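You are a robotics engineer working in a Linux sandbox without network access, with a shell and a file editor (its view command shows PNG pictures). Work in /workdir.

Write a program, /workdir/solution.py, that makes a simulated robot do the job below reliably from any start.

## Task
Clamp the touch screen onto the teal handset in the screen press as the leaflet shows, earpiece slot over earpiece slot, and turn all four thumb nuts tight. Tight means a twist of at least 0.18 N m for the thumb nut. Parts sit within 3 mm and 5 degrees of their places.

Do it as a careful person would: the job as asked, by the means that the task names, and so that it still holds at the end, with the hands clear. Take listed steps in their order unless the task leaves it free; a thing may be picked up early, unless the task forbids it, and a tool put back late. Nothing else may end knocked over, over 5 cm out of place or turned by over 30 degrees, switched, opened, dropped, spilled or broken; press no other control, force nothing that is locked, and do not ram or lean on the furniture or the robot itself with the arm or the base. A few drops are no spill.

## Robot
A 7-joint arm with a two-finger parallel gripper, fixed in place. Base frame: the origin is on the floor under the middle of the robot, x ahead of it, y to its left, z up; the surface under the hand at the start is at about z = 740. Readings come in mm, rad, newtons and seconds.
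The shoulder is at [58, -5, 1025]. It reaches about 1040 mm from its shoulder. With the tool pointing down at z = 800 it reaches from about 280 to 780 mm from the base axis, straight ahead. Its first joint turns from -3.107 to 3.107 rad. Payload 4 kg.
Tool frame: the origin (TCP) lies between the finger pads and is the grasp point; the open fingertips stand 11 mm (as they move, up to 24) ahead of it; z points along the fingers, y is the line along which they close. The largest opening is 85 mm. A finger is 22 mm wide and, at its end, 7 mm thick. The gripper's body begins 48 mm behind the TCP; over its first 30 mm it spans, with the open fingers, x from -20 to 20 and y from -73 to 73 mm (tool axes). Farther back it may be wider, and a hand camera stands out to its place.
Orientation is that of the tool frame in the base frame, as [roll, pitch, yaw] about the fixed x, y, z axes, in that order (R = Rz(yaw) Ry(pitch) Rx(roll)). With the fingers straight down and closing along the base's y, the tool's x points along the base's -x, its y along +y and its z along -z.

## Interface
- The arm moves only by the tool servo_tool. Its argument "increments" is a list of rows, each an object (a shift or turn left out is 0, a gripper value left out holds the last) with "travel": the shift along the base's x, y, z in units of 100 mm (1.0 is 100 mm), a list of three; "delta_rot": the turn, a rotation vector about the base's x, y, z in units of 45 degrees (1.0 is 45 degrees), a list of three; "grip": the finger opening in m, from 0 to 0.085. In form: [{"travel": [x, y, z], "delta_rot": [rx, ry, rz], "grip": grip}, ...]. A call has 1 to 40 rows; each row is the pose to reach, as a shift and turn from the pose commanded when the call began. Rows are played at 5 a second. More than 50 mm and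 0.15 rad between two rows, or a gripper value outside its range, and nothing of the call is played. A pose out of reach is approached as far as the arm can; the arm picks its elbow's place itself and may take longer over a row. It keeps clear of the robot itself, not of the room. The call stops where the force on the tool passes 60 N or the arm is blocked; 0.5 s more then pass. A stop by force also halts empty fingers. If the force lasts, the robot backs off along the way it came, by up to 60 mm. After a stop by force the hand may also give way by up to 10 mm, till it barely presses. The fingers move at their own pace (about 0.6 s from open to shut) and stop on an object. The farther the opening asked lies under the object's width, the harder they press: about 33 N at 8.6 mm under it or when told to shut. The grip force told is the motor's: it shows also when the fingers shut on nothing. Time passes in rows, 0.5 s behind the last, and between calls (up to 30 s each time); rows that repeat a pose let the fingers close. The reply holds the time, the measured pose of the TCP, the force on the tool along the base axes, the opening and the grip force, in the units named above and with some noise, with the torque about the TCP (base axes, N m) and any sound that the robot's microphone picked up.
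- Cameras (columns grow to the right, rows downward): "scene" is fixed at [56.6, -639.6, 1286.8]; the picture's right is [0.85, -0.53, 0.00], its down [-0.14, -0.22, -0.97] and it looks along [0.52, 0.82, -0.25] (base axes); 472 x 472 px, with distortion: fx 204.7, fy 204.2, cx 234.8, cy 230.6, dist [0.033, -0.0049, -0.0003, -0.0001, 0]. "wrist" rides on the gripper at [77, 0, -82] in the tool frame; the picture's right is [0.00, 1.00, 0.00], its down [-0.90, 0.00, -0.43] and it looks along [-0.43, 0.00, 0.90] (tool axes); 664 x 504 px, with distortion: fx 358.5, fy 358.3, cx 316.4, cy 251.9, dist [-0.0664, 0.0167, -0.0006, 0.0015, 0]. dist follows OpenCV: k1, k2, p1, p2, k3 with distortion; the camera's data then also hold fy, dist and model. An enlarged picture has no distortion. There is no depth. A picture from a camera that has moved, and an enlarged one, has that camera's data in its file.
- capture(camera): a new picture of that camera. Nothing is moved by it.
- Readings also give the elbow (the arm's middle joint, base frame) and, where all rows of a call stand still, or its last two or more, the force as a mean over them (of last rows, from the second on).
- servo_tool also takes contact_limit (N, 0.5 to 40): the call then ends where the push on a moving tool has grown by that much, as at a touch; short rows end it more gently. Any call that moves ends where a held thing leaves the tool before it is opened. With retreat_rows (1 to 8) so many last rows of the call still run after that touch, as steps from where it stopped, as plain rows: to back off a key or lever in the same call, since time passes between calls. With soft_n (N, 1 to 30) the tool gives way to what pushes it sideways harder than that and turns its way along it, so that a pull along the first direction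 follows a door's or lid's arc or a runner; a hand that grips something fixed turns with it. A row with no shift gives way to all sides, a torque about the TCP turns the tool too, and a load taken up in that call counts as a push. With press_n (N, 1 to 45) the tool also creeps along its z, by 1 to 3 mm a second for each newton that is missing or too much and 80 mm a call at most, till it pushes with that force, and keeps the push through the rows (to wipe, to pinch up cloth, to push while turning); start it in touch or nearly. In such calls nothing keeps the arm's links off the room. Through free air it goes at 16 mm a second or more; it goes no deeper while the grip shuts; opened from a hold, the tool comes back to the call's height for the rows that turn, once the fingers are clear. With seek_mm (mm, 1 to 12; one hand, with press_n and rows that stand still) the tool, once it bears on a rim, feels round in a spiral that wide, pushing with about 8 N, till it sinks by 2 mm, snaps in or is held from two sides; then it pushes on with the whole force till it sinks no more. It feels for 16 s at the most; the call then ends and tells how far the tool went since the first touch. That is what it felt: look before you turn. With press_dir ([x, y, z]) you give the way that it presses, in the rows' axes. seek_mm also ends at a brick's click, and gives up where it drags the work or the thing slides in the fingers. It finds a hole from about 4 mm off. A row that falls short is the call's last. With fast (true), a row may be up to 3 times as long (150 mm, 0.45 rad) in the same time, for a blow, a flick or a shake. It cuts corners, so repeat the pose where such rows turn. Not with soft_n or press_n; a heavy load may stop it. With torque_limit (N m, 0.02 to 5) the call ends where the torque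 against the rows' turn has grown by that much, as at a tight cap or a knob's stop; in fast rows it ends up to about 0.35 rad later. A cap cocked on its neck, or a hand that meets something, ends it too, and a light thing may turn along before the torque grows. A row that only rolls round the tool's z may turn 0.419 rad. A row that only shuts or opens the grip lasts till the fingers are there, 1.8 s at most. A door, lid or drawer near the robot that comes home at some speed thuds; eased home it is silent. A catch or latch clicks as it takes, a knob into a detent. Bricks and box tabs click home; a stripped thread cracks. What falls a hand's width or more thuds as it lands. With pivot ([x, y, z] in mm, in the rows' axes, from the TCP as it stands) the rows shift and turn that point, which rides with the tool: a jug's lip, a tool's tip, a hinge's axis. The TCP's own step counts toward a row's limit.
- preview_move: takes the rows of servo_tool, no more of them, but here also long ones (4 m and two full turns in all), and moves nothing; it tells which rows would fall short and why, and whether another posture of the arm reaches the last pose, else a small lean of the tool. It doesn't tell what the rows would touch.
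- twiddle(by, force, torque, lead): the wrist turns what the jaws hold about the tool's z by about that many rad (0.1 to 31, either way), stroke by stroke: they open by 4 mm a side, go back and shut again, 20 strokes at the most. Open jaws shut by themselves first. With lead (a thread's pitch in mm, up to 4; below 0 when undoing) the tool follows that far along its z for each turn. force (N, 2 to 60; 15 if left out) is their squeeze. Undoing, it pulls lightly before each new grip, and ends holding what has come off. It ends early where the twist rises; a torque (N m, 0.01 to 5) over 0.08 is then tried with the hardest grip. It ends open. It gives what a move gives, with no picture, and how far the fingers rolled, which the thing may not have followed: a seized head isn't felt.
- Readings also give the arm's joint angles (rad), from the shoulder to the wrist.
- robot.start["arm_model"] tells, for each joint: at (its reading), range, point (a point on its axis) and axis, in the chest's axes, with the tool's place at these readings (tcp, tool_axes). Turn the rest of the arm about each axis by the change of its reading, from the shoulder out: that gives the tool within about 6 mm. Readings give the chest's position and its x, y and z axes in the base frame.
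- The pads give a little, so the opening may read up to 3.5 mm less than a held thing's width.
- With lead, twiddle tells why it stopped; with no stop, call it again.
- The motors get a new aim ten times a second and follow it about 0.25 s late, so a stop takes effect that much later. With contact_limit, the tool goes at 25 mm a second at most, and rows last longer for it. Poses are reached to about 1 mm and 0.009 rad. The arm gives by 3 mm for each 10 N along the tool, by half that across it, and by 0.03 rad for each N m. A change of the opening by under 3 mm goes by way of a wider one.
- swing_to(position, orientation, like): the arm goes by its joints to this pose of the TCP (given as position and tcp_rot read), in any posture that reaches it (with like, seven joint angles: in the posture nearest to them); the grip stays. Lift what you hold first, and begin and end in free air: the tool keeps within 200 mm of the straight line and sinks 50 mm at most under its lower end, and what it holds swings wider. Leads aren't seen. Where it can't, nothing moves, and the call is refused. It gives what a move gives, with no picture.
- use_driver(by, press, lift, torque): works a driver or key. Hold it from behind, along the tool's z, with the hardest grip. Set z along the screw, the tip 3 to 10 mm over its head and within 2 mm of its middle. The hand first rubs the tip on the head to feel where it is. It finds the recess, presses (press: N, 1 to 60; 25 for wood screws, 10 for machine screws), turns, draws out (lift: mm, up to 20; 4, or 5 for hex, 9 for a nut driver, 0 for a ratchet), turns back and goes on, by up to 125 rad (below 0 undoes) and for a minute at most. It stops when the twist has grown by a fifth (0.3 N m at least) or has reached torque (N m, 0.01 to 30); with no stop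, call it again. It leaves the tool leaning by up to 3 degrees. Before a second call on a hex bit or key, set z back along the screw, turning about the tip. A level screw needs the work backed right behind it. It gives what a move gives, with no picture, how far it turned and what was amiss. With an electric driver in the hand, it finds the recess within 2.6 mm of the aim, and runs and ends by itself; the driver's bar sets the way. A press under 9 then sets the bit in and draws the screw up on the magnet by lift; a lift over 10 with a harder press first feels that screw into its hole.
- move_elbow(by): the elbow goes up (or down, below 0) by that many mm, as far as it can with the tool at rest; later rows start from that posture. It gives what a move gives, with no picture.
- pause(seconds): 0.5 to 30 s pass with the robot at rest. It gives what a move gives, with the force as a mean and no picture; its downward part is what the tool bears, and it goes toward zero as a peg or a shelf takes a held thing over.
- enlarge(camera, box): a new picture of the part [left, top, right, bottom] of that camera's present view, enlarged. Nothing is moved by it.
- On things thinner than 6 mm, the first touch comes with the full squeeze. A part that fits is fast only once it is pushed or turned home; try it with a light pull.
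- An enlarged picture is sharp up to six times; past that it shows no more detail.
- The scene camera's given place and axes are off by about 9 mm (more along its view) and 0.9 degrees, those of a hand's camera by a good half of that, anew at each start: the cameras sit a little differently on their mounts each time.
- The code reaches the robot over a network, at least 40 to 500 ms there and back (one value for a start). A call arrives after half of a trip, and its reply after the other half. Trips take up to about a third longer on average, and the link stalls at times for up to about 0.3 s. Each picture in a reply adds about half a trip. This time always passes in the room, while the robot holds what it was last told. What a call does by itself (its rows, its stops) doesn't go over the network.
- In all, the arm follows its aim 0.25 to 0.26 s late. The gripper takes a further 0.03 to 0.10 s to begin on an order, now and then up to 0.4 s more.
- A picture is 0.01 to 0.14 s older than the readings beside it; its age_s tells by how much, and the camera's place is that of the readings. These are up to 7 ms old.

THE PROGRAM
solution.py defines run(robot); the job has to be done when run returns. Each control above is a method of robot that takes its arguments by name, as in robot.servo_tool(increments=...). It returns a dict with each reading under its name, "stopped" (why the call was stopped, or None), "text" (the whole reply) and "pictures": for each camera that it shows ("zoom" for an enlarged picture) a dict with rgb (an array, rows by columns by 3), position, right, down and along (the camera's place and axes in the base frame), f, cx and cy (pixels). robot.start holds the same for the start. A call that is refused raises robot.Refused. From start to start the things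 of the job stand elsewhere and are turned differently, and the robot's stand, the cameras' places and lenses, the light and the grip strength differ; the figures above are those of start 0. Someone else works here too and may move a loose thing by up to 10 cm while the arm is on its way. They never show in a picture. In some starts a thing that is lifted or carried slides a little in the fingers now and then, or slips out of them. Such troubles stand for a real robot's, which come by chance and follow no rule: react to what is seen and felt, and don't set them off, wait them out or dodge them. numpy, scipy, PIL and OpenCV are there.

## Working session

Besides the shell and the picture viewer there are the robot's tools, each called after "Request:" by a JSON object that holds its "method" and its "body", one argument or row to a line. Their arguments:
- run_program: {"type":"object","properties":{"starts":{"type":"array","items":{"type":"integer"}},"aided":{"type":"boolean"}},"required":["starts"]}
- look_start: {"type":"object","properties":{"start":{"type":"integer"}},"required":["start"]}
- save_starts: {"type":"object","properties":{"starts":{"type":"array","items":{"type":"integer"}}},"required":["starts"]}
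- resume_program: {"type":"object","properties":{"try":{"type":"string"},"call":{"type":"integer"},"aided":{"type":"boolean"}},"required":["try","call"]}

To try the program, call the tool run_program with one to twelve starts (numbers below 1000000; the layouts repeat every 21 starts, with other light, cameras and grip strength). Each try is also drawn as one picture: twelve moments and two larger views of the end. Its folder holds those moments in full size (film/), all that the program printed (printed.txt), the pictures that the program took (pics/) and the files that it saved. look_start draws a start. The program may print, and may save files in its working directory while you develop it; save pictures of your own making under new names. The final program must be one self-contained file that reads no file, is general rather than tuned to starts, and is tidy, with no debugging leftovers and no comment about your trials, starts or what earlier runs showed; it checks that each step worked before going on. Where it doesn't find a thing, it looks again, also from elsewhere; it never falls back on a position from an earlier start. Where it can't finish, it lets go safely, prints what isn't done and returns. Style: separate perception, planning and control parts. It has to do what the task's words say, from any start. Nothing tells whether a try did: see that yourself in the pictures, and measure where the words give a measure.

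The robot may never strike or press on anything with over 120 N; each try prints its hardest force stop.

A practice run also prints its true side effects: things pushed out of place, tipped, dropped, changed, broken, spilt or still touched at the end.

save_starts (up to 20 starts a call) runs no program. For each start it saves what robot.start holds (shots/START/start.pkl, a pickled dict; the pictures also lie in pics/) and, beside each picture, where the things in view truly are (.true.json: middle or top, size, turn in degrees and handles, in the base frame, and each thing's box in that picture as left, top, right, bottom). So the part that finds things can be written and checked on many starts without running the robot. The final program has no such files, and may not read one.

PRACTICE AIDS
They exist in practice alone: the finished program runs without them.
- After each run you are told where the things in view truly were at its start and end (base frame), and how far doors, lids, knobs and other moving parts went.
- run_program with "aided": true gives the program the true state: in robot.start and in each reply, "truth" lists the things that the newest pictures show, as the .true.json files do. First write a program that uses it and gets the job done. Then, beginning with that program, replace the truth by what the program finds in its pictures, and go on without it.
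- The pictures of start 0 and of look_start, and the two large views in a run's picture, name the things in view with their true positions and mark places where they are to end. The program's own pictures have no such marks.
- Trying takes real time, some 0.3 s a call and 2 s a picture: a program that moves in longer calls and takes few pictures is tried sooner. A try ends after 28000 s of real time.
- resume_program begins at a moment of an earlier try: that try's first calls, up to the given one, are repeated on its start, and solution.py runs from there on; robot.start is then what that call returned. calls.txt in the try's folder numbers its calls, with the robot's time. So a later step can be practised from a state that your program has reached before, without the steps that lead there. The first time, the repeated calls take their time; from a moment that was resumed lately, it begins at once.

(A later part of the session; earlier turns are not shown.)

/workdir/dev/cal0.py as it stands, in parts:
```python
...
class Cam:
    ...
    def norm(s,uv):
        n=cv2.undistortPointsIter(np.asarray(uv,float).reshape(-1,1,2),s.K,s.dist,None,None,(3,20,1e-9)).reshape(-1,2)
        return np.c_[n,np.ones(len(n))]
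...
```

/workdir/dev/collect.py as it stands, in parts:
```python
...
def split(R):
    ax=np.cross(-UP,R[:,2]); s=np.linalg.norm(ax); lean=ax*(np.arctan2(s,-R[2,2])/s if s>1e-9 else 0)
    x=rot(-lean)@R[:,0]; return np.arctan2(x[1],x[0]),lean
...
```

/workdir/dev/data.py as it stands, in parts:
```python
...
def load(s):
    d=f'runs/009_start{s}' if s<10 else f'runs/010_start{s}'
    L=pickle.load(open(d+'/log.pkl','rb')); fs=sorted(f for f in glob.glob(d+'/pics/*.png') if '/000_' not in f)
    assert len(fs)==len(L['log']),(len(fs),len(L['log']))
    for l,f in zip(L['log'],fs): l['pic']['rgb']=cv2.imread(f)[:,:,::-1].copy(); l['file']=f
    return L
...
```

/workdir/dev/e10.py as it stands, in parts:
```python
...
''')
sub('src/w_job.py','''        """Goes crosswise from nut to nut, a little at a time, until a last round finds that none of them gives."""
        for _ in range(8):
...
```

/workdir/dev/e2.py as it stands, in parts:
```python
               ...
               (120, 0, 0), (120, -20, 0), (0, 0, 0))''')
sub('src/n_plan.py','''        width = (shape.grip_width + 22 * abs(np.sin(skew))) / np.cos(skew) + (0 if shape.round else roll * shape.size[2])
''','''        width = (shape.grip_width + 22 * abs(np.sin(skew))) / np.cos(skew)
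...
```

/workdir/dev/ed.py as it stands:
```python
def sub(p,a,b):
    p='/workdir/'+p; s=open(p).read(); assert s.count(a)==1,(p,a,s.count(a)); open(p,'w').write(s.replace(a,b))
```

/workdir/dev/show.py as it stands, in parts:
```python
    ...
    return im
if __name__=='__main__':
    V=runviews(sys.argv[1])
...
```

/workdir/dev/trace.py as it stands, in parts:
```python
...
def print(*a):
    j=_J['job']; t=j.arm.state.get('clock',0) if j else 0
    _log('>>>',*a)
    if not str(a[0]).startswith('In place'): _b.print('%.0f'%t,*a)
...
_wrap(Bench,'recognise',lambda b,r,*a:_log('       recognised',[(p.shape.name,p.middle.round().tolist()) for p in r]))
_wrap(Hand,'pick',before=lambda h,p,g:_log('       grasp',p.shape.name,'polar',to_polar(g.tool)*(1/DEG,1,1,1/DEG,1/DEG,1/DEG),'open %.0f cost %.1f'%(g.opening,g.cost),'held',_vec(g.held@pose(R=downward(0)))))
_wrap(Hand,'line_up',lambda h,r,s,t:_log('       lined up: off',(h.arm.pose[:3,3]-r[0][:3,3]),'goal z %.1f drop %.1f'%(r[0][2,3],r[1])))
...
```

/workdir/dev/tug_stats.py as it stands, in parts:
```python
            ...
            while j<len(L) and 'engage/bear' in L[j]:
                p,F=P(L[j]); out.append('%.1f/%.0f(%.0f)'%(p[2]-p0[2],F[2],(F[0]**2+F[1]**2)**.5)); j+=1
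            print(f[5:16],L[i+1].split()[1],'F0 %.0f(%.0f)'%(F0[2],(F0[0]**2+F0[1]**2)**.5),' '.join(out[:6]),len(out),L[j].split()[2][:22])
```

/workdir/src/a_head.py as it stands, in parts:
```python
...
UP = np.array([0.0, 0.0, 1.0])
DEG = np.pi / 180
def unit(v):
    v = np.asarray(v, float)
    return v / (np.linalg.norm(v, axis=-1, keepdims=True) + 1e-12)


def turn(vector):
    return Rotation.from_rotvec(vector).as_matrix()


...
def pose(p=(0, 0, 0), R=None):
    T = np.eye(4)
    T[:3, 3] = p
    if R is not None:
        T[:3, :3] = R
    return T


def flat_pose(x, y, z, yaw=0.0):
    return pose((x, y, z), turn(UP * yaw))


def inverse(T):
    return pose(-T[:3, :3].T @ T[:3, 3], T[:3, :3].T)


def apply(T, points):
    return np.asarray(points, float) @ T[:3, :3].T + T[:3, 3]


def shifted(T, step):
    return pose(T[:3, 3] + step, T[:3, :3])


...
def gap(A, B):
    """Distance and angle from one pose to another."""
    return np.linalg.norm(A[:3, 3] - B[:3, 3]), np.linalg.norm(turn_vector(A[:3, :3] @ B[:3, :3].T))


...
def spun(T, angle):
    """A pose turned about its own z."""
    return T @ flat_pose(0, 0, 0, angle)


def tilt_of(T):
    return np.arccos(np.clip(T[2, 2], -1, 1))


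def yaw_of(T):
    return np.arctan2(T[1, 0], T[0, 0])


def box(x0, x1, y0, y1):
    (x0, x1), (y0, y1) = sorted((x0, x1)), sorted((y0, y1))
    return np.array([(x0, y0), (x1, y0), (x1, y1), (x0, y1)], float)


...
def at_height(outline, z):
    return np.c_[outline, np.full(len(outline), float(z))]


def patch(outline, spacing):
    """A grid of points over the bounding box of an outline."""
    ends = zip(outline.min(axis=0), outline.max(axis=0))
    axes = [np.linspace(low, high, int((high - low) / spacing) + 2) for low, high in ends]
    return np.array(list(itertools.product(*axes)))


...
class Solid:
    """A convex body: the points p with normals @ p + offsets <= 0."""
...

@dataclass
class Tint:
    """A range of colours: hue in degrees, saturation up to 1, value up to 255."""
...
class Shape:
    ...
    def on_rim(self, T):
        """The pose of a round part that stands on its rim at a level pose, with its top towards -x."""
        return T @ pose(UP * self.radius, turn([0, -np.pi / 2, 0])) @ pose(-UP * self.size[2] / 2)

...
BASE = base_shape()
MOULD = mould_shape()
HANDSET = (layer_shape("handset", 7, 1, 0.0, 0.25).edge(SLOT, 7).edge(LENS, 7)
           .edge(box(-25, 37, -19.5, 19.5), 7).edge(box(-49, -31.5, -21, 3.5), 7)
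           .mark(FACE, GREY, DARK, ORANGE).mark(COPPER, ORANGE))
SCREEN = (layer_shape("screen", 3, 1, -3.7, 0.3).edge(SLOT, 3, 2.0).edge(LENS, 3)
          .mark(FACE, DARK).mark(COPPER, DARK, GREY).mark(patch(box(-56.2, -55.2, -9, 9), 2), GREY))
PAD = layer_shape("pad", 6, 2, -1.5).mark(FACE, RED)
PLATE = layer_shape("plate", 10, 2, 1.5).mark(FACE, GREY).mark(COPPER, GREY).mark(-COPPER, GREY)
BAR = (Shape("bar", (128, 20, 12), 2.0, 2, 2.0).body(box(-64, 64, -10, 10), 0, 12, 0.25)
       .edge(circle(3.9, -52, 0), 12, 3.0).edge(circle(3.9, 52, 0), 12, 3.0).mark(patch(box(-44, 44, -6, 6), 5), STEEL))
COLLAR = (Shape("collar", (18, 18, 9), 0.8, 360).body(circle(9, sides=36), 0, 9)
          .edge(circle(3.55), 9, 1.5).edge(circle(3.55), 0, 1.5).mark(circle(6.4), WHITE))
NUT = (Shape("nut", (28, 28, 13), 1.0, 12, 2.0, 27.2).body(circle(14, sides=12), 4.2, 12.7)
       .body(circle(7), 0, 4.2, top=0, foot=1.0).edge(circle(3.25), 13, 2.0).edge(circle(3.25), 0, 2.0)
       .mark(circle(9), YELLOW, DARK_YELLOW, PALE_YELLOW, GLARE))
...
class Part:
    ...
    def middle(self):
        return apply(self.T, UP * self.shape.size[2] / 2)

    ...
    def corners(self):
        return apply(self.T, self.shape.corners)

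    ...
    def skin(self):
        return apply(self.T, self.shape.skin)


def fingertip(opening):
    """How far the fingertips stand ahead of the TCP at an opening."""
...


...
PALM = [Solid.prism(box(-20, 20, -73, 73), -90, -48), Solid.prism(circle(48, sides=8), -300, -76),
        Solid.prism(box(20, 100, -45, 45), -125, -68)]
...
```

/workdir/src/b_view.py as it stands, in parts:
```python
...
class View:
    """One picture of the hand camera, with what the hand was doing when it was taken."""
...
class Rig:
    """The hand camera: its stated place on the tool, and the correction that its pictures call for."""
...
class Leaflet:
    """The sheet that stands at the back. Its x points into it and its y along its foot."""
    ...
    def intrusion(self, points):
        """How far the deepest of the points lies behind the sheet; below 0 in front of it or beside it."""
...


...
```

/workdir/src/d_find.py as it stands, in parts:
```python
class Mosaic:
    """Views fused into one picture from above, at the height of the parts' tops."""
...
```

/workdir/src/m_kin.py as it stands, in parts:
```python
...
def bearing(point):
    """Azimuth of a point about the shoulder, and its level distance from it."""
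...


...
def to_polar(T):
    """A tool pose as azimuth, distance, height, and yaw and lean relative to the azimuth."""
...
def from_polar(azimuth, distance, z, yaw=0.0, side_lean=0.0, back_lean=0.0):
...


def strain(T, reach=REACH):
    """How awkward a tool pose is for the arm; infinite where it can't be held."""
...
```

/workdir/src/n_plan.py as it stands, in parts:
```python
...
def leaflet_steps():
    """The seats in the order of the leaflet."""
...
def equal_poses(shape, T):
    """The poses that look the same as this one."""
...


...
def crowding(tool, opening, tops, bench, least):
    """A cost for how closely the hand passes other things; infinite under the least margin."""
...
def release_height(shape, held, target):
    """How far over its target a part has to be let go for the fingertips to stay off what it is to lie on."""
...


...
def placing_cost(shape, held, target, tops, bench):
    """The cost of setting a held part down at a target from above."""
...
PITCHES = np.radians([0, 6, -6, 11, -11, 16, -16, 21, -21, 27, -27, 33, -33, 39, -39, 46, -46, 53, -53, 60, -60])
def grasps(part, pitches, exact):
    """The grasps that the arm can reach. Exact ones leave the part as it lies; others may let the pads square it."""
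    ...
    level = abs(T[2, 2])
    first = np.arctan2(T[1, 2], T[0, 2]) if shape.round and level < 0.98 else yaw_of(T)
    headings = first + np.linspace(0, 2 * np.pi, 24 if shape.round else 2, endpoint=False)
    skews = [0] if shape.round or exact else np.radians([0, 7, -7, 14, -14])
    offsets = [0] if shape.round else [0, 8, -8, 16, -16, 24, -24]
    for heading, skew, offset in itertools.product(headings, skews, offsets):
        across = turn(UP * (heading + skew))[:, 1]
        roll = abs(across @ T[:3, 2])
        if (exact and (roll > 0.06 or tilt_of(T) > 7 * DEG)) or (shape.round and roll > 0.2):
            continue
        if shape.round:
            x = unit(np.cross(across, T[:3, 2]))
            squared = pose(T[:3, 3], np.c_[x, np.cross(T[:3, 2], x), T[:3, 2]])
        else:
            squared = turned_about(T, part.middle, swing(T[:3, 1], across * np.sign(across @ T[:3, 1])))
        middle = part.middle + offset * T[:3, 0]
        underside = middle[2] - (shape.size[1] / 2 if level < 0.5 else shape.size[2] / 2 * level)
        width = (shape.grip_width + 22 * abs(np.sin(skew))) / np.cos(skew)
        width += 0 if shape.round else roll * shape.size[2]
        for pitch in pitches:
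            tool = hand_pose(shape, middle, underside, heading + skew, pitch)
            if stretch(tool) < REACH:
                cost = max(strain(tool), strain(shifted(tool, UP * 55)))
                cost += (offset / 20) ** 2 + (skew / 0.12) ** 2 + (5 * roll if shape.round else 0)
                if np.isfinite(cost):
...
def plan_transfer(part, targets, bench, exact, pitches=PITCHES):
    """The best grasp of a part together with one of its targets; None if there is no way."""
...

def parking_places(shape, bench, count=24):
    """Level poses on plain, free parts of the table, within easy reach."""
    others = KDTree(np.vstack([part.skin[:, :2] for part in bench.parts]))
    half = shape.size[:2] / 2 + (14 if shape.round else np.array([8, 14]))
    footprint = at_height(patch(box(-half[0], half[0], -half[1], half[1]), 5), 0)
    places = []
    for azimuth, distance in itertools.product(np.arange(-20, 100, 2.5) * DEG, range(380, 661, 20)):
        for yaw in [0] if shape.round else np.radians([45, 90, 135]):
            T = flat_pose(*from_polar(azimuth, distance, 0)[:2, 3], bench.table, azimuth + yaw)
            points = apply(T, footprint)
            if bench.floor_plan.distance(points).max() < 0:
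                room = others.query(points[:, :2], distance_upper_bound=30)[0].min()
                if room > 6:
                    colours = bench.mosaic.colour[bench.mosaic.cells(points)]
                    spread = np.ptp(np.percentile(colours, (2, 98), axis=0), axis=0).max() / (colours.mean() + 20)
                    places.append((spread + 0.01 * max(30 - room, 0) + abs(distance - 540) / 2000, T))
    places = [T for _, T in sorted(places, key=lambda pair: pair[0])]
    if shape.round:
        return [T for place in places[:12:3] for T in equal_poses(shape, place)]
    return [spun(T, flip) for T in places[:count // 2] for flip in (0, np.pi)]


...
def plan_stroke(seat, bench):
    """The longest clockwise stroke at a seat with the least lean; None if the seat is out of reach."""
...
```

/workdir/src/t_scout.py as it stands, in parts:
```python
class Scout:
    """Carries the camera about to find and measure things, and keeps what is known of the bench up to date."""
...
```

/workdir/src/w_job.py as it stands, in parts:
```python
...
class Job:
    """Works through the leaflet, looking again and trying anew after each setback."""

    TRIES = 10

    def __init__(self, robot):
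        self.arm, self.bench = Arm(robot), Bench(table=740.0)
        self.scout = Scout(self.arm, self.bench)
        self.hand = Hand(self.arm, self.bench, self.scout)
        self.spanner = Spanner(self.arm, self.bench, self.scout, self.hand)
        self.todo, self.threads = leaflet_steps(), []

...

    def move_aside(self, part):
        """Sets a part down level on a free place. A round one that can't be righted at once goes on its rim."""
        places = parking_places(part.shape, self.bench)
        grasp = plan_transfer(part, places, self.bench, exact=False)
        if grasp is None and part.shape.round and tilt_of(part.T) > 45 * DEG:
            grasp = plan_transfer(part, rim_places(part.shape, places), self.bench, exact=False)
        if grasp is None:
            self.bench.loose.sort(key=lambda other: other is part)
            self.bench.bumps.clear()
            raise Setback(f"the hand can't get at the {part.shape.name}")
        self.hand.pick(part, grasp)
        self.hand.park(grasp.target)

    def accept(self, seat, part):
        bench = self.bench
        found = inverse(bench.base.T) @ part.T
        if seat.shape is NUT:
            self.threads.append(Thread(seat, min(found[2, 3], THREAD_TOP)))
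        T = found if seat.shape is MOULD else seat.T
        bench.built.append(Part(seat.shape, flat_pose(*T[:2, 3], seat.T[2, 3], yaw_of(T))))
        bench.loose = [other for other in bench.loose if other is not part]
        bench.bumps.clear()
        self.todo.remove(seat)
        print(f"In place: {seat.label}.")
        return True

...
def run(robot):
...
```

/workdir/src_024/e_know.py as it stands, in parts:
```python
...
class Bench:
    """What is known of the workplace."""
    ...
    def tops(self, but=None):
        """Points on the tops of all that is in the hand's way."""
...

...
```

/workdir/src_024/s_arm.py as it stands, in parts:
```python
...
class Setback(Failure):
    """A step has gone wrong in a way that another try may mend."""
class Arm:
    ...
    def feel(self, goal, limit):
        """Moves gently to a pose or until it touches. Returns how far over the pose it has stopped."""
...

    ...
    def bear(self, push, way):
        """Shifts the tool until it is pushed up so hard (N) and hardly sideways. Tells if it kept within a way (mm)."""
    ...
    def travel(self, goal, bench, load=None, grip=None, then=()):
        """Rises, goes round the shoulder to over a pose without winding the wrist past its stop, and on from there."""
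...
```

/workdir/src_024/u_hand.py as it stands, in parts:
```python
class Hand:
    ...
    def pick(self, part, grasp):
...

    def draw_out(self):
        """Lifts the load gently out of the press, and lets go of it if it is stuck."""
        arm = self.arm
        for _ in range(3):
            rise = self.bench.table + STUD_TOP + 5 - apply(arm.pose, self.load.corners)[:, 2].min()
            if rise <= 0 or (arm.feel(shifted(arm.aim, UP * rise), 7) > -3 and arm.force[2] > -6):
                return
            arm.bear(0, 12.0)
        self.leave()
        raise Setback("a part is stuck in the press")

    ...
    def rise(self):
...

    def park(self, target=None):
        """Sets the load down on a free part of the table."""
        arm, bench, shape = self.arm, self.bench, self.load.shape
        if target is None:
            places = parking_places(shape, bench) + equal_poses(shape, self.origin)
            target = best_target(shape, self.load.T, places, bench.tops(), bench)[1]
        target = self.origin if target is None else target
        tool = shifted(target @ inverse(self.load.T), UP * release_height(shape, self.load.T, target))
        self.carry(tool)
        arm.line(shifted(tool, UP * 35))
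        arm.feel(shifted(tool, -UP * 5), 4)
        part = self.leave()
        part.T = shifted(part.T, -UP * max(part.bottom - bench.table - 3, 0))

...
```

View /workdir/runs/033_start72/film.png

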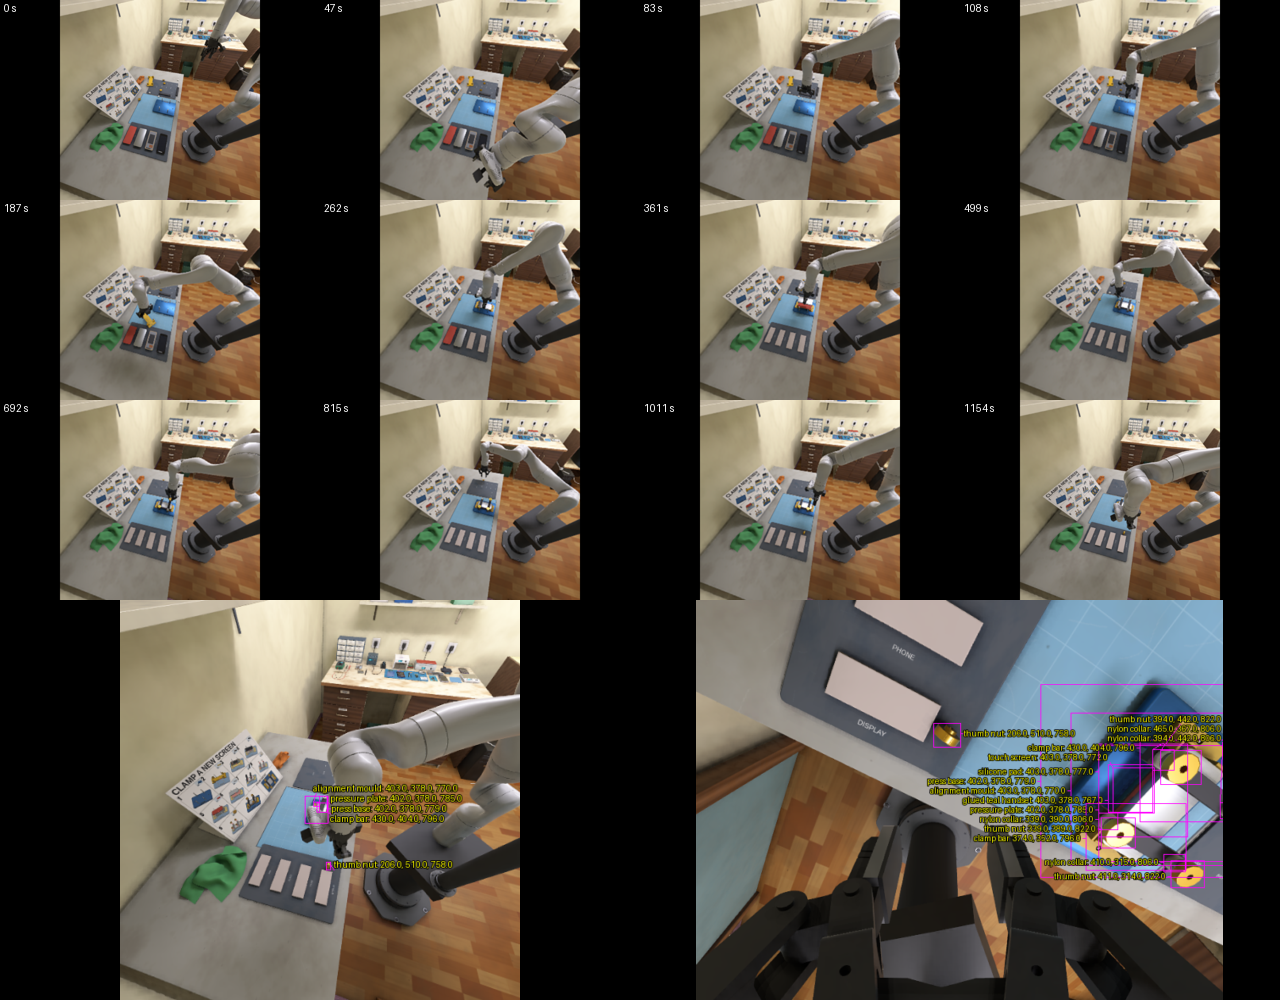

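```bash
cd /workdir; for f in runs/0{1,2,3}*/trace.txt; do grep -B1 "has left the fingers" $f | grep -v "^--" | paste - - | awk -v f=$(basename $(dirname $f)) '{s=""; for(i=1;i<=NF;i++){ if($i=="row") s=s" row "$(i+1); if($i=="Setback:") s=s" "$(i+2); if($i=="w") s=s" w"$(i+1)}; print f,$2,$3,$4,s}'; done | head -60; ls -d runs/0{1,2,3}*/ | wc -l
cat > dev/bench_lib.py <<'E'
import sys,glob,pickle,time
exec(''.join(open(f).read() for f in sorted(glob.glob('/workdir/src/[a-y]_*.py'))))
np.set_printoptions(suppress=True,precision=2,linewidth=170)
SH={s.name:s for s in (BASE,MOULD,HANDSET,SCREEN,PAD,PLATE,BAR,COLLAR,NUT)}
class Flat:
    colour=np.full((2,2,3),100.)
    def cells(s,p): n=len(p); return np.zeros(n,int),np.zeros(n,int)
def states(run): return pickle.load(open(f'/workdir/runs/{run}/states.pkl','rb'))
def bench_of(run,k,real=False):
    S=states(run)[k]; A=np.array; P=lambda L:[Part(SH[n],A(T)) for n,T in L]
    b=Bench(table=S['table']); b.leaflet=S['leaf'] and Leaflet(A(S['leaf'][0]),S['leaf'][1]); b.base=S['base'] and Part(BASE,A(S['base'])); b.loose=P(S['loose']); b.built=P(S['built']); b.floor_plan=Solid(S['plan']); b.mosaic=Flat()
    if real: b.mosaic=Mosaic([v for v in views(run) if 'survey' in v.tag],*Scout.AREA,b.table+15)
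    return b
def views(run,which=None):
    R=pickle.load(open(f'/workdir/runs/{run}/views.pkl','rb')); pics=sorted(glob.glob(f'/workdir/runs/{run}/pics/*.png')); pics=[p for p in pics if not p.split('/')[-1].startswith('000')]
    out=[]
    for i,r in enumerate(R):
        if which is None and 'survey' not in r['tag']: continue
        if which is not None and i not in which: continue
        v=View.__new__(View); v.rgb=cv2.imread(pics[r['pic']-1])[...,::-1].copy(); v.size=np.array(v.rgb.shape[1::-1])
        for k in ('focal','centre','dist','reported','opening','tag'): setattr(v,k,r[k])
        v.rig=Rig(r['mount']); v.rig.correction=r['corr']; out.append(v)
    return out
E
grep -n "class View" -A30 src/b_view.py; ls runs/033_start65/pics | head -5
```

```text
017_start0 266.4 park/carry/travel r22  w50.3 row 7: pad
017_start0 464.1 park/carry/travel r14  w10.0 row 9: collar
017_start13 264.6 line_up/carry/travel r3  w50.3 row 3: pad
017_start7 250.7 line_up/carry/travel r18  w52.7 row 15: plate
021_start1 328.2 line_up/carry/travel r10  w7.1 row 8: bar
021_start3 170.6 line_up/carry/travel r14  w31.2 row 9: mould
021_start8 212.0 line_up/carry/travel r16  w42.7 row 7: handset
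022_start27 296.9 line_up/carry/travel r17  w45.2 row 7: plate
022_start27 858.0 line_up/carry/travel r25  w14.7 row 9: nut
022_start34 396.8 line_up/carry/travel r16  w7.4 row 9: bar
024_start48 363.6 line_up/carry/travel r29  w7.5 row 9: bar
024_start52 302.4 line_up/carry/travel r17  w45.2 row 13: plate
024_start52 732.6 line_up/carry/travel r23  w14.7 row 9: nut
024_start57 531.2 park/carry/travel r24  w14.7 row 7: nut
024_start58 150.8 line_up/carry/travel r25  w31.3 row 5: mould
024_start58 176.6 line_up/carry/travel r25  w30.6 row 7: mould
024_start58 811.8 line_up/carry/travel r36  w14.6 row 24: nut
033_start65 684.1 park/carry/travel r13  w14.8 row 7: nut
033_start65 772.5 park/carry/travel r36  w14.6 row 3: nut
033_start69 141.7 line_up/carry/travel r21  w30.9 row 19: mould
033_start70 253.2 line_up/carry/travel r21  w44.7 row 7: pad
033_start70 327.9 line_up/carry/travel r18  w44.9 row 8: plate
033_start72 285.5 park/carry/travel r26  w45.2 row 8: pad
033_start72 823.7 park/carry/travel r21  w14.0 row 8: nut
033_start72 945.4 park/carry/travel r34  w14.2 row 8: nut
81
7:class View:
8-    """One picture of the hand camera, with what the hand was doing when it was taken."""
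9-
10-    def __init__(self, picture, opening, rig):
11-        self.rgb = picture["rgb"]
12-        self.focal = np.array([picture["f"], picture.get("fy", picture["f"])], float)
13-        self.centre = np.array([picture["cx"], picture["cy"]], float)
14-        self.dist = np.array(picture.get("dist", np.zeros(5)), float)
15-        self.reported = reported_camera(picture)
16-        self.rig = rig
17-        self.size = np.array(self.rgb.shape[1::-1])
18-        self.fingers = finger_solids(round(opening, 1))
19-
20-    @property
21-    def camera(self):
22-        return self.reported @ self.rig.correction
23-
24-    @property
25-    def tool(self):
26-        return self.reported @ inverse(self.rig.mount)
27-
28-    def project(self, points):
29-        q = apply(inverse(self.camera), points)
30-        depth = np.maximum(q[..., 2], 1.0)
31-        x, y = np.clip(q[..., 0] / depth, -2, 2), np.clip(q[..., 1] / depth, -2, 2)
32-        k1, k2, p1, p2, k3 = self.dist
33-        r = x * x + y * y
34-        bounded = np.minimum(r, 1.6)
35-        g = 1 + bounded * (k1 + bounded * (k2 + bounded * k3))
36-        bent = np.stack([x * g + 2 * p1 * x * y + p2 * (r + 2 * x * x),
37-                         y * g + p1 * (r + 2 * y * y) + 2 * p2 * x * y], axis=-1)
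000_scene.json
000_scene.png
000_wrist.json
000_wrist.png
005_wrist.json
```

```bash
cd /workdir; cat > /tmp/d1.py <<'E'
exec(open('/workdir/dev/bench_lib.py').read().replace("pics[r['pic']-1]","pics[r['pic']-1]"))
import os
S=states('033_start65'); print(sorted(S))
b=bench_of('033_start65',513,real=True)
nut=[p for p in b.loose if p.shape is NUT]; print([(p.middle,tilt_of(p.T)/DEG) for p in nut])
n=nut[0]; n.T=NUT.on_rim(flat_pose(*n.middle[:2],744,122.6*DEG)) if 0 else n.T
pl=parking_places(NUT,b); print([p[:2,3] for p in pl[::24]])
G=list(grasps(n,PITCHES,False)); print(len(G))
for g in G[::2]:
    pl_=to_polar(g.tool); tops=b.tops()
    r=[]
    for T in pl:
        tool=shifted(T@inverse(g.held),UP*release_height(NUT,g.held,T))
        r.append((strain(tool),min(apply(tool,s.corners)[:,2].min() for s in PALM)-b.table,placing_cost(NUT,g.held,T,b.tops(but=n),b)))
    r=np.array(r); ok=np.isfinite(r[:,0])
    print('yaw %.0f lean'%(pl_[3]/DEG),pl_[4:]/DEG,'cost %.1f'%g.cost,'crowd',crowding(g.tool,g.opening,tops,b,1.2),'palm %.0f'%(min(apply(g.tool,s.corners)[:,2].min() for s in PALM)-b.table),'place ok',ok.sum(),'palm',r[ok,1].max() if ok.any() else None,r[:,2].min())
print('--- 69')
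S=states('033_start69'); print(sorted(S)); b=bench_of('033_start69',sorted(S)[-1],real=True)
m=[p for p in b.loose if p.shape is MOULD][0]; print(m.middle,tilt_of(m.T)/DEG,(inverse(b.base.T)@m.T)[:3,3])
pl=parking_places(MOULD,b); print(len(pl),[p[:2,3] for p in pl[::2]])
G=list(grasps(m,PITCHES,False)); print(len(G)); tops=b.tops()
print(sum(np.isfinite(crowding(g.tool,g.opening,tops,b,1.2)) for g in G))
print([ (p.shape.name,sum(np.isfinite(crowding(g.tool,g.opening,p.skin,b,1.2)) for g in G)) for p in b.parts if np.linalg.norm(p.middle-m.middle)<200])
E
python3 /tmp/d1.py
```

```text
[76, 102, 126, 148, 176, 199, 225, 249, 274, 298, 322, 343, 367, 399, 417, 446, 470, 492, 513, 534, 558, 578, 600]Traceback (most recent call last):
  File "/tmp/d1.py", line 4, in <module>
    b=bench_of('033_start65',513,real=True)
  File "<string>", line 12, in bench_of
  File "<string>", line 694, in __init__
  File "<string>", line 441, in from_above
  File "<string>", line 417, in finger_mask
AttributeError: 'View' object has no attribute 'fingers'
```

```bash
cd /workdir; sed -i "s/v.rig=Rig(r\['mount'\]);/v.fingers=finger_solids(round(v.opening,1)); v.rig=Rig(r['mount']);/" dev/bench_lib.py; ls runs/033_start65/pics/*.png | wc -l;  ls runs/033_start65/pics/*.png | head -5; python3 /tmp/d1.py
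```

```text
163
runs/033_start65/pics/000_scene.png
runs/033_start65/pics/000_wrist.png
runs/033_start65/pics/005_wrist.png
runs/033_start65/pics/008_wrist.png
runs/033_start65/pics/012_wrist.png
[76, 102, 126, 148, 176, 199, 225, 249, 274, 298, 322, 343, 367, 399, 417, 446, 470, 492, 513, 534, 558, 578, 600]
[(array([516.58, 290.55, 757.38]), np.float64(90.21784425303379)), (array([580.07,  39.45, 746.69]), np.float64(0.2802782606471855)), (array([585.59, 446.32, 745.99]), np.float64(0.3776930679513168))]
[array([495.03, 202.86]), array([523.64, 124.23]), array([485.77, 221.64]), array([189.41, 482.96])]
16
yaw 0 lean [0. 0.] cost 0.0 crowd 0.0 palm 77 place ok 16 palm -89.16502753098621 inf
yaw 0 lean [-0.01  6.  ] cost 0.0 crowd 0.0 palm 75 place ok 8 palm -104.1905275137749 inf
yaw 0 lean [ 0.01 -6.  ] cost 0.0 crowd 0.0 palm 75 place ok 16 palm -78.90078176741031 inf
yaw 0 lean [-0.02 11.  ] cost 0.1 crowd 0.0 palm 74 place ok 8 palm -115.84304617409191 inf
yaw 0 lean [  0.02 -11.  ] cost 0.1 crowd 0.0 palm 74 place ok 16 palm -69.85918196483726 inf
yaw 0 lean [-0.03 16.  ] cost 0.3 crowd 0.0 palm 69 place ok 0 palm None inf
yaw 0 lean [-0.04 21.  ] cost 0.5 crowd 0.0 palm 59 place ok 0 palm None inf
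yaw 0 lean [-0.05 27.  ] cost 0.9 crowd 0.0 palm 46 place ok 0 palm None inf
--- 69
[70, 89, 110, 119, 128, 137, 146, 156, 166, 176]
[513.46 422.38 752.49] 14.05410831031978 [  25.25 -113.36    9.28]
0 []
750
162
[('base', np.int64(162)), ('collar', np.int64(750)), ('bar', np.int64(750)), ('nut', np.int64(750)), ('nut', np.int64(750)), ('mould', np.int64(749))]
```

```bash
cd /workdir; grep -E "^ (43[5-9]|44[01]|45[2-7]) " runs/033_start65/trace.txt | cut -c1-150; ls runs/033_start65/pics | grep -E "^(436|453)"; cat dev/exp_fall.py; sed -n '/^class Shape/,/def mark/p' src/a_head.py
```

```text
 435  763.8 move_aside/pick/travel        r24 [317.8  170.22 816.48] y-73 F [0.2 0.2 0.1] Mz 0.0 w 40.9 gf 0.0  
 436 look #120 _work/move_aside/pick
 437  767.4 move_aside/pick/feel          r11 [317.53 172.66 769.37] y-72 F [-2.  -0.5  1.2] Mz -0.04 w 40.3 gf 0.0  
 438  768.6 move_aside/pick/settle        r2 [318.13 172.76 769.57] y-72 F [-1.1  0.3  2.6] Mz -0.02 w 40.9 gf 0.1  
 439  769.8 move_aside/pick/settle        r2 [317.73 172.66 769.56] y-72 F [-0.7  2.8  2.1] Mz 0.06 w 40.9 gf 0.4  
 440  771.2 pick/close_on/grip            r1 [320.34 170.46 773.06] y-72 F [ 0.87 -0.85  8.66] Mz -0.07 w 25.6 gf 39.8  
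 441  772.5 park/carry/travel             r36 [320.44 170.66 805.66] y-72 F [ 1.2 -0.7 -0.9] Mz 0.02 w 14.6 gf 0.0 STOP row 3: the held thing left the
 452  799.4 move_aside/pick/travel        r3 [313.94 186.54 816.81] y137 F [0.18 0.09 0.29] Mz -0.02 w 40.1 gf 0.1  
 453 look #125 _work/move_aside/pick
 454  803.0 move_aside/pick/feel          r11 [315.58 180.84 769.54] y137 F [ 0.4 -0.5  3.8] Mz -0.02 w 40.3 gf 0.2  
 455  804.2 move_aside/pick/settle        r2 [316.08 181.73 769.44] y137 F [ 3.5 -4.2  7.8] Mz -0.1 w 40.0 gf 0.1  
 456  805.4 move_aside/pick/settle        r2 [315.88 181.73 769.35] y137 F [ 6.3 -5.6 10.7] Mz -0.22 w 40.6 gf 1.1  
 457  806.8 pick/close_on/grip            r1 [313.08 186.23 769.54] y137 F [ 2.25 -1.95 11.75] Mz -0.01 w 25.8 gf 43.2  
def _work(j):
    b,sc,h=j.bench,j.scout,j.hand
    j.persist(j.get_ready); j.persist(lambda:True)
    def put(shape,targets):
        def step():
            p=sc.locate(shape,j.wanted); g=plan_transfer(p,targets(parking_places(shape,b)),b,exact=False)
            if g is None: print('no plan'); return True
            h.pick(p,g); h.park(g.target); return True
        j.persist(step)
    def forget(shape):
        p=b.loose[0]; print('left at',p.middle,p.T[:3,2]); p.T=flat_pose(p.middle[0]+30,p.middle[1]-30,b.table)
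    def right(shape):
        def step():
            p=sc.locate(shape,j.wanted); print('found',shape.name,p.middle,p.T[:3,2])
            if tilt_of(p.T)<7*DEG: return True
            j.move_aside(p)
        j.persist(step)
    anyrim=lambda sh:lambda P:[spun(sh.on_rim(T),f) for T in P for f in (0,np.pi)]
    put(COLLAR,anyrim(COLLAR)); forget(COLLAR); right(COLLAR)
    put(NUT,anyrim(NUT)); put(NUT,lambda P:[T@pose(UP*13,turn([np.pi,0,0])) for T in P]); forget(NUT); right(NUT)
Job.work=_work
class Shape:
    """A kind of part: its bodies, the edges and colours that a picture shows of it, and how it is gripped.

    The origin is the middle of its underside. The fingers close along its y, across grip_width,
    with their tips at grip_height over the underside. A thin part rolls out of a hard grip, so it gets less squeeze.
    """

    def __init__(self, name, size, spacing, symmetry, grip_height=1.5, grip_width=None):
        self.name, self.size, self.spacing, self.symmetry = name, np.array(size, float), spacing, symmetry
        self.grip_height, self.grip_width = grip_height, grip_width or size[1]
        self.squeeze = 13.0 if size[2] > 4 else 7.0
        self.round = symmetry > 2
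        self.radius = size[0] / 2 if self.round else np.hypot(size[0], size[1]) / 2
        self.solids, self.walls, self.marks = [], [], []
        self.points, self.tangents, self.weights = np.zeros((0, 3)), np.zeros((0, 3)), np.zeros(0)
        self.corners, self.skin = np.zeros((0, 3)), np.zeros((0, 3))

    def mark(self, spots, *tints):
```

```bash
cd /workdir; cp -r src src_033; cat > dev/e11.py <<'E'
from ed import sub
s=open('/workdir/src/n_plan.py').read()
a=s.index('def parking_places'); b=s.index('@dataclass\nclass Stroke')
new='''def parking_places(part, bench):
    """Level poses for a part on plain, free pieces of the table within reach, the best first."""
    shape = part.shape
    others = KDTree(bench.tops(but=part)[:, :2])
    half = shape.size[:2] / 2 + (14 if shape.round else np.array([3, 6]))
    footprint = at_height(patch(box(-half[0], half[0], -half[1], half[1]), 5), 0)
    yaws = [0] if shape.round else np.arange(0, 180, 22.5) * DEG
    places = []
    for azimuth, distance in itertools.product(np.arange(-20, 100, 2.5) * DEG, range(380, 701, 20)):
        spot = from_polar(azimuth, distance, 0)[:3, 3]
        if bench.floor_plan.distance(spot) > -half[1] or others.query(spot[:2])[0] < half[1]:
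            continue
        for yaw in yaws:
            T = flat_pose(*spot[:2], bench.table, azimuth + yaw)
            points = apply(T, footprint)
            room = min(others.query(points[:, :2], distance_upper_bound=40)[0].min(), 40)
            if room > 5 and bench.floor_plan.distance(points).max() < (0 if shape.round else 15):
                colours = bench.mosaic.colour[bench.mosaic.cells(points)]
                spread = np.ptp(np.percentile(colours, (2, 98), axis=0), axis=0).max() / (colours.mean() + 20)
                places.append((spread + 4 / room + abs(distance - 540) / 1000 + (yaw == 0) / 4, T))
    apart = []
    for _, T in sorted(places, key=lambda pair: pair[0]):
        if len(apart) < (4 if shape.round else 12) and all(gap(T, other)[0] > 30 for other in apart):
            apart.append(T)
    return [T for place in apart for T in equal_poses(shape if shape.round else PAD, place)]


def tipped(shape, place, tilt):
    """The pose of a part that is tipped about the y axis of a level place, and touches it."""
    part = Part(shape, place @ pose(R=turn([0, tilt, 0])))
    return shifted(part.T, place[:3, 3] - np.r_[part.middle[:2], part.bottom])


def plan_righting(part, bench):
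    """A grasp that takes a part to a free place, as nearly upright as one move allows; None if there is none.

    A round part may take several moves: from upside down onto its rim, and from there to a slant that it drops from.
    """
    places = parking_places(part, bench)
    choices = [places]
    if part.shape.round:
        crosswise = [T for T in places if abs(np.cos(yaw_of(T) - bearing(T[:3, 3])[0])) < 0.3]
        choices += [[tipped(part.shape, T, sign * tilt * DEG) for T in some for sign in (1, -1)]
                    for tilt, some in ((33, places), (90, crosswise), (180, places)) if tilt * DEG < tilt_of(part.T) + 0.2]
    plans = (plan_transfer(part, targets, bench, exact=False) for targets in choices)
    return next((grasp for grasp in plans if grasp is not None), None)


def plan_drag(part, bench):
    """The tool pose that sets the shut fingertips on a part, and a shift that draws it into the open; or None.

    A part that stands on edge is drawn so that it topples with its top up.
    """
    shape, tops, (azimuth, distance) = part.shape, bench.tops(but=part), bearing(part.middle)
    upward = np.abs(part.T[2, :3])
    top = part.middle + UP * np.min(shape.size / 2 / (upward + 1e-6))
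    others, plans = KDTree(tops[:, :2]), []
    for yaw, lean, way in itertools.product(range(-90, 91, 30), (0, -15, 15, -30), range(0, 360, 30)):
        R, shift = from_polar(azimuth, distance, 0, yaw * DEG, 0, lean * DEG)[:3, :3], turn(UP * way * DEG)[:, 0] * 30
        tool = pose(top - R @ (UP * fingertip(0)), R)
        room = min(others.query((part.skin + shift / 2)[:, :2])[0].min(), 15)
        cost = strain(tool) + strain(shifted(tool, shift)) - room / 4 + (upward[2] < 0.6) * (shift @ part.T[:3, 2]) / 10
        plans.append((cost + max(bench.floor_plan.distance(top + shift), 0) / 15, tool, shift))
    for cost, tool, shift in sorted(plans, key=lambda plan: plan[0]):
        if np.isfinite(cost + sum(crowding(shifted(tool, k * shift), 0, tops, bench, 0.5) for k in (0, 0.5, 1))):
            return tool, shift
    return None


'''
open('/workdir/src/n_plan.py','w').write(s[:a]+new+s[b:])
sub('src/n_plan.py','or (shape.round and roll > 0.2):','or roll > (0.2 if shape.round else 0.6):')
sub('src/n_plan.py','(shape.size[1] / 2 if level < 0.5 else shape.size[2] / 2 * level)','(shape.size[2] / 2 + 2 if level < 0.5 else shape.size[2] / 2 * level)')
sub('src/u_hand.py','places = parking_places(shape, bench) + equal_poses(shape, self.origin)','places = parking_places(self.load, bench) + equal_poses(shape, self.origin)')
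sub('src/u_hand.py','''    def draw_out(self):''','''    def drag(self, part, tool, shift):
        """Draws a part along under the shut fingertips."""
        arm = self.arm
        arm.travel(tool, self.bench, grip=0, then=[shifted(tool, UP * 30)])
        arm.feel(shifted(tool, -UP * 6), 4)
        arm.bear(4, 3.0)
        arm.feel(shifted(arm.aim, shift), 9)
        part.T = shifted(part.T, (arm.pose - tool)[:3, 3] * (1, 1, 0))
        self.rise()

    def draw_out(self):''')
s=open('/workdir/src/w_job.py').read()
a=s.index('    def move_aside'); b=s.index('    def accept')
new='''    def move_aside(self, part):
        """Sets a part down on a free place, or else draws it away from what keeps the fingers from it."""
        bench, hand = self.bench, self.hand
        grasp = plan_righting(part, bench)
        if grasp is not None:
            hand.pick(part, grasp)
            hand.park(grasp.target)
            return
        drag = plan_drag(part, bench)
        bench.bumps.clear()
        if drag is None:
            bench.loose.sort(key=lambda other: other is part)
            raise Setback(f"the hand can't get at the {part.shape.name}")
        hand.drag(part, *drag)

'''
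open('/workdir/src/w_job.py','w').write(s[:a]+new+s[b:])
sub('src/w_job.py','TRIES = 10','TRIES = 16')
E
cd dev; python3 e11.py; cd ..; grep -n "def tilt_of" -A3 src/a_head.py; grep -n "def distance" -A6 src/a_head.py; nproc
cat > dev/mc_plan.py <<'E'
exec(open('/workdir/dev/bench_lib.py').read())
from multiprocessing import Pool
RUNS=sorted(r.split('/')[-2] for r in glob.glob('/workdir/runs/0[23][345]_start*/') if not r.endswith('69/') and '023_' not in r)
def direct(part,seat,b):
    place=b.base.T@seat.T
    if part.shape is NUT:
        st=plan_stroke(place,b); return plan_transfer(part,[spun(place,st.start)],b,exact=True,pitches=[st.pitch])
    return plan_transfer(part,equal_poses(part.shape,place),b,exact=True)
def one(run):
    rng=np.random.default_rng(abs(hash(run))%1000 if 0 else int(run.split('start')[1])+int(sys.argv[1])); S=states(run); seats=leaflet_steps(); out=[]
    mos=bench_of(run,min(S),real=True).mosaic
    first={}
    for k in sorted(S):
        if S[k]['todo'] and S[k]['base']: first.setdefault(S[k]['todo'],k)
    for todo,k in first.items():
        seat=seats[len(seats)-todo]; sh=seat.shape
        b=bench_of(run,k); b.mosaic=mos
        part=[p for p in b.loose if p.shape is sh]
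        if not part: continue
        part=part[0]; o=part.middle.copy()
        for _ in range(500):
            xy=o[:2]+(b.base.middle[:2]-o[:2])*rng.uniform()+rng.normal(0,70 if sh.round else 15,2)
            tilt=rng.choice([0,90,90,180,33]) if sh is NUT else rng.choice([0,90,90]) if sh is COLLAR else rng.choice([0,0,90]) if sh is BAR else 0
            yaw=rng.uniform(0,6.28) if sh.round else yaw_of(part.T)+rng.normal(0,0.5)
            P=flat_pose(*xy,b.table,yaw)
            T=tipped(sh,P,tilt*DEG) if sh.round else P@pose(UP*10,turn([np.pi/2,0,0]))@pose(-UP*6) if tilt else P
            tree=KDTree(b.tops(but=part)[:,:2]); d=tree.query(Part(sh,T).corners[:,:2])[0].min(); d=min(d,tree.query(Part(sh,T).skin[:,:2])[0].min())
            if d>4 and b.floor_plan.distance(np.r_[xy,0])<40 and b.intrusion(np.r_[xy,b.table])<-30 and (d<9 or rng.uniform()<0.1): break
        else: continue
        part.T=T; log=[]; t0=time.time()
        for n in range(7):
            if direct(part,seat,b) is not None: log.append('ok'); break
            g=plan_righting(part,b)
            if g is not None:
                t=tilt_of(g.target)/DEG; log.append('%.0f(%.0f)'%(t,g.cost)); part.T=g.target
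                if sh is COLLAR and t<50: part.T=flat_pose(*part.middle[:2],b.table)
                continue
            dr=plan_drag(part,b)
            if dr is None: log.append('STUCK'); break
            log.append('drag'); part.T=shifted(part.T,dr[1])
            if abs(part.T[2,2])<0.6:
                s=unit(dr[1])@part.T[:3,2]
                if abs(s)>0.6: part.T=flat_pose(*part.middle[:2],b.table,yaw_of(part.T)) if s<0 or sh is not NUT else tipped(sh,flat_pose(*part.middle[:2],b.table),np.pi)
        else: log.append('LOOP')
        out.append((run,k,sh.name,int(tilt),xy.round().tolist(),round(d),round(bearing(np.r_[xy,0])[1]),' '.join(log),round(time.time()-t0,1)))
    return out
if __name__=='__main__':
    with Pool(4) as p: R=sum(p.map(one,RUNS),[])
    import re
    c=Counter((r[2],r[3],re.sub(r'\(\d+\)','',r[7])) for r in R)
    for k in sorted(c): print(k,c[k])
    for r in R:
        if 'STUCK' in r[7] or 'LOOP' in r[7]: print(r)
    print('max time',max(r[-1] for r in R))
E
export OMP_NUM_THREADS=1; time python3 dev/mc_plan.py 0
```

```text
93:def tilt_of(T):
94-    return np.arccos(np.clip(T[2, 2], -1, 1))
95-
96-
154:    def distance(self, points):
155-        """A lower bound of the distance to each point; below 0 inside."""
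156-        return (points @ self.normals.T + self.offsets).max(axis=-1)
157-
158-    def hides(self, points, eye, grow=0.0):
159-        """Whether the sight line from each point to the eye passes through the body."""
160-        start = points @ self.normals.T + self.offsets - grow
2
('bar', 0, 'ok') 25
('bar', 90, 'drag drag STUCK') 1
('bar', 90, 'drag drag drag drag drag drag drag LOOP') 1
('bar', 90, 'drag drag drag drag drag ok') 1
('bar', 90, 'drag drag drag ok') 2
('bar', 90, 'drag ok') 10
('collar', 0, 'drag ok') 4
('collar', 0, 'ok') 23
('collar', 90, 'STUCK') 3
('collar', 90, 'drag STUCK') 1
('collar', 90, 'drag drag drag drag drag drag drag LOOP') 1
('collar', 90, 'drag drag ok') 3
('collar', 90, 'drag ok') 45
('handset', 0, 'drag ok') 7
('handset', 0, 'ok') 13
('mould', 0, 'drag drag drag drag drag drag drag LOOP') 1
('mould', 0, 'ok') 19
('nut', 0, 'drag ok') 1
('nut', 0, 'ok') 19
('nut', 33, 'drag drag drag drag drag drag drag LOOP') 11
('nut', 90, 'drag drag ok') 3
('nut', 90, 'drag ok') 26
('nut', 180, 'drag drag drag drag drag drag drag LOOP') 18
('pad', 0, 'drag drag drag drag drag drag drag LOOP') 1
('pad', 0, 'drag ok') 2
('pad', 0, 'ok') 17
('plate', 0, 'ok') 19
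('screen', 0, 'drag drag drag drag drag drag drag LOOP') 2
('screen', 0, 'ok') 18
('024_start47', 293, 'collar', 90, [332.0, 414.0], 5, 496, 'STUCK', 13.7)
('024_start47', 418, 'nut', 33, [364.0, 388.0], 10, 493, 'drag drag drag drag drag drag drag LOOP', 9.0)
('024_start48', 394, 'nut', 33, [583.0, 330.0], 109, 619, 'drag drag drag drag drag drag drag LOOP', 7.0)
('024_start48', 520, 'nut', 180, [550.0, 294.0], 158, 571, 'drag drag drag drag drag drag drag LOOP', 24.4)
('024_start51', 68, 'mould', 0, [804.0, 331.0], 73, 814, 'drag drag drag drag drag drag drag LOOP', 8.9)
('024_start51', 130, 'screen', 0, [227.0, 563.0], 18, 587, 'drag drag drag drag drag drag drag LOOP', 21.8)
('024_start51', 275, 'bar', 90, [496.0, 341.0], 7, 554, 'drag drag drag drag drag drag drag LOOP', 6.4)
('024_start52', 136, 'pad', 0, [376.0, 707.0], 4, 774, 'drag drag drag drag drag drag drag LOOP', 9.0)
('024_start52', 554, 'nut', 180, [862.0, 252.0], 242, 841, 'drag drag drag drag drag drag drag LOOP', 12.8)
('024_start54', 332, 'nut', 180, [408.0, 315.0], 57, 470, 'drag drag drag drag drag drag drag LOOP', 28.2)
('024_start54', 361, 'nut', 33, [501.0, 427.0], 8, 614, 'drag drag drag drag drag drag drag LOOP', 9.0)
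('024_start57', 538, 'nut', 180, [432.0, 273.0], 44, 462, 'drag drag drag drag drag drag drag LOOP', 24.5)
('024_start58', 380, 'nut', 180, [405.0, 333.0], 21, 480, 'drag drag drag drag drag drag drag LOOP', 28.9)
('024_start58', 421, 'nut', 180, [520.0, 400.0], 7, 609, 'drag drag drag drag drag drag drag LOOP', 23.1)
('024_start58', 495, 'nut', 180, [466.0, 584.0], 10, 711, 'drag drag drag drag drag drag drag LOOP', 19.7)
('025_start59', 129, 'screen', 0, [116.0, 472.0], 88, 475, 'drag drag drag drag drag drag drag LOOP', 20.2)
('025_start59', 435, 'collar', 90, [365.0, 306.0], 5, 432, 'drag drag drag drag drag drag drag LOOP', 10.4)
('025_start59', 575, 'nut', 180, [407.0, 352.0], 8, 495, 'drag drag drag drag drag drag drag LOOP', 32.9)
('025_start59', 629, 'nut', 33, [498.0, 180.0], 178, 473, 'drag drag drag drag drag drag drag LOOP', 12.9)
('025_start60', 488, 'nut', 180, [487.0, 117.0], 210, 443, 'drag drag drag drag drag drag drag LOOP', 33.5)
('025_start61', 414, 'nut', 33, [180.0, 377.0], 179, 396, 'drag drag drag drag drag drag drag LOOP', 13.1)
('025_start61', 443, 'nut', 33, [574.0, 93.0], 10, 523, 'drag drag drag drag drag drag drag LOOP', 11.0)
('025_start61', 476, 'nut', 180, [516.0, 422.0], 63, 621, 'drag drag drag drag drag drag drag LOOP', 27.9)
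('025_start64', 212, 'bar', 90, [303.0, 462.0], 7, 521, 'drag drag STUCK', 15.6)
('025_start64', 463, 'nut', 33, [283.0, 334.0], 127, 401, 'drag drag drag drag drag drag drag LOOP', 13.0)
('025_start65', 283, 'collar', 90, [431.0, 534.0], 9, 650, 'STUCK', 6.5)
('025_start65', 569, 'nut', 180, [277.0, 334.0], 80, 399, 'drag drag drag drag drag drag drag LOOP', 45.7)
('025_start66', 319, 'nut', 33, [340.0, 300.0], 141, 411, 'drag drag drag drag drag drag drag LOOP', 11.2)
('025_start66', 348, 'nut', 180, [550.0, 487.0], 8, 691, 'drag drag drag drag drag drag drag LOOP', 27.6)
('025_start66', 378, 'nut', 180, [420.0, 664.0], 9, 755, 'drag drag drag drag drag drag drag LOOP', 11.4)
('025_start66', 405, 'nut', 180, [317.0, 469.0], 36, 534, 'drag drag drag drag drag drag drag LOOP', 22.0)
('033_start47', 286, 'collar', 90, [332.0, 415.0], 5, 496, 'STUCK', 15.5)
('033_start47', 391, 'nut', 33, [364.0, 388.0], 10, 493, 'drag drag drag drag drag drag drag LOOP', 11.2)
('033_start67', 482, 'nut', 33, [595.0, 224.0], 27, 581, 'drag drag drag drag drag drag drag LOOP', 9.4)
('033_start67', 517, 'nut', 180, [634.0, 483.0], 177, 750, 'drag drag drag drag drag drag drag LOOP', 16.7)
('033_start70', 515, 'nut', 180, [367.0, 413.0], 5, 515, 'drag drag drag drag drag drag drag LOOP', 20.9)
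('033_start70', 549, 'nut', 180, [246.0, 370.0], 128, 415, 'drag drag drag drag drag drag drag LOOP', 15.8)
('033_start71', 306, 'collar', 90, [315.0, 424.0], 27, 494, 'drag STUCK', 10.1)
('033_start72', 415, 'nut', 180, [291.0, 423.0], 28, 482, 'drag drag drag drag drag drag drag LOOP', 16.3)
('033_start72', 546, 'nut', 33, [571.0, 259.0], 119, 573, 'drag drag drag drag drag drag drag LOOP', 4.4)
max time 45.7
real	6m11.132s
user	11m9.021s
sys	0m15.382s
```

```bash
cd /workdir; sed -i 's/        spot = from_polar(azimuth, distance, 0)\[:3, 3\]/        spot = from_polar(azimuth, distance, bench.table)[:3, 3]/' src/n_plan.py; sed -i 's/Pool(4)/Pool(2)/' dev/mc_plan.py; export OMP_NUM_THREADS=1; time python3 dev/mc_plan.py 0
```

```text
('bar', 0, 'ok') 25
('bar', 90, 'drag drag STUCK') 1
('bar', 90, 'drag drag drag drag drag drag drag LOOP') 1
('bar', 90, 'drag drag drag drag drag ok') 1
('bar', 90, 'drag drag drag ok') 2
('bar', 90, 'drag ok') 10
('collar', 0, 'drag ok') 4
('collar', 0, 'ok') 23
('collar', 90, '0 ok') 22
('collar', 90, '33 ok') 11
('collar', 90, '90 0 ok') 5
('collar', 90, '90 33 ok') 1
('collar', 90, 'STUCK') 3
('collar', 90, 'drag 33 ok') 1
('collar', 90, 'drag ok') 10
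('handset', 0, '0 ok') 3
('handset', 0, 'drag ok') 4
('handset', 0, 'ok') 13
('mould', 0, 'drag drag drag drag drag drag drag LOOP') 1
('mould', 0, 'ok') 19
('nut', 0, '0 ok') 1
('nut', 0, 'ok') 19
('nut', 33, '0 ok') 11
('nut', 90, '0 ok') 9
('nut', 90, '33 0 ok') 10
('nut', 90, '90 0 ok') 3
('nut', 90, '90 33 0 ok') 1
('nut', 90, 'drag 0 ok') 1
('nut', 90, 'drag 33 0 ok') 1
('nut', 90, 'drag ok') 4
('nut', 180, '180 90 0 ok') 3
('nut', 180, '90 0 ok') 12
('nut', 180, '90 33 0 ok') 3
('pad', 0, '0 ok') 3
('pad', 0, 'ok') 17
('plate', 0, 'ok') 19
('screen', 0, '0 ok') 2
('screen', 0, 'ok') 18
('024_start47', 293, 'collar', 90, [332.0, 414.0], 5, 496, 'STUCK', 9.7)
('024_start51', 68, 'mould', 0, [804.0, 331.0], 73, 814, 'drag drag drag drag drag drag drag LOOP', 11.0)
('024_start51', 275, 'bar', 90, [496.0, 341.0], 7, 554, 'drag drag drag drag drag drag drag LOOP', 11.7)
('025_start64', 212, 'bar', 90, [303.0, 462.0], 7, 521, 'drag drag STUCK', 24.0)
('025_start65', 283, 'collar', 90, [431.0, 534.0], 9, 650, 'STUCK', 3.0)
('033_start47', 286, 'collar', 90, [332.0, 415.0], 5, 496, 'STUCK', 11.6)
max time 26.2
real	8m17.051s
user	15m3.025s
sys	0m12.140s
```

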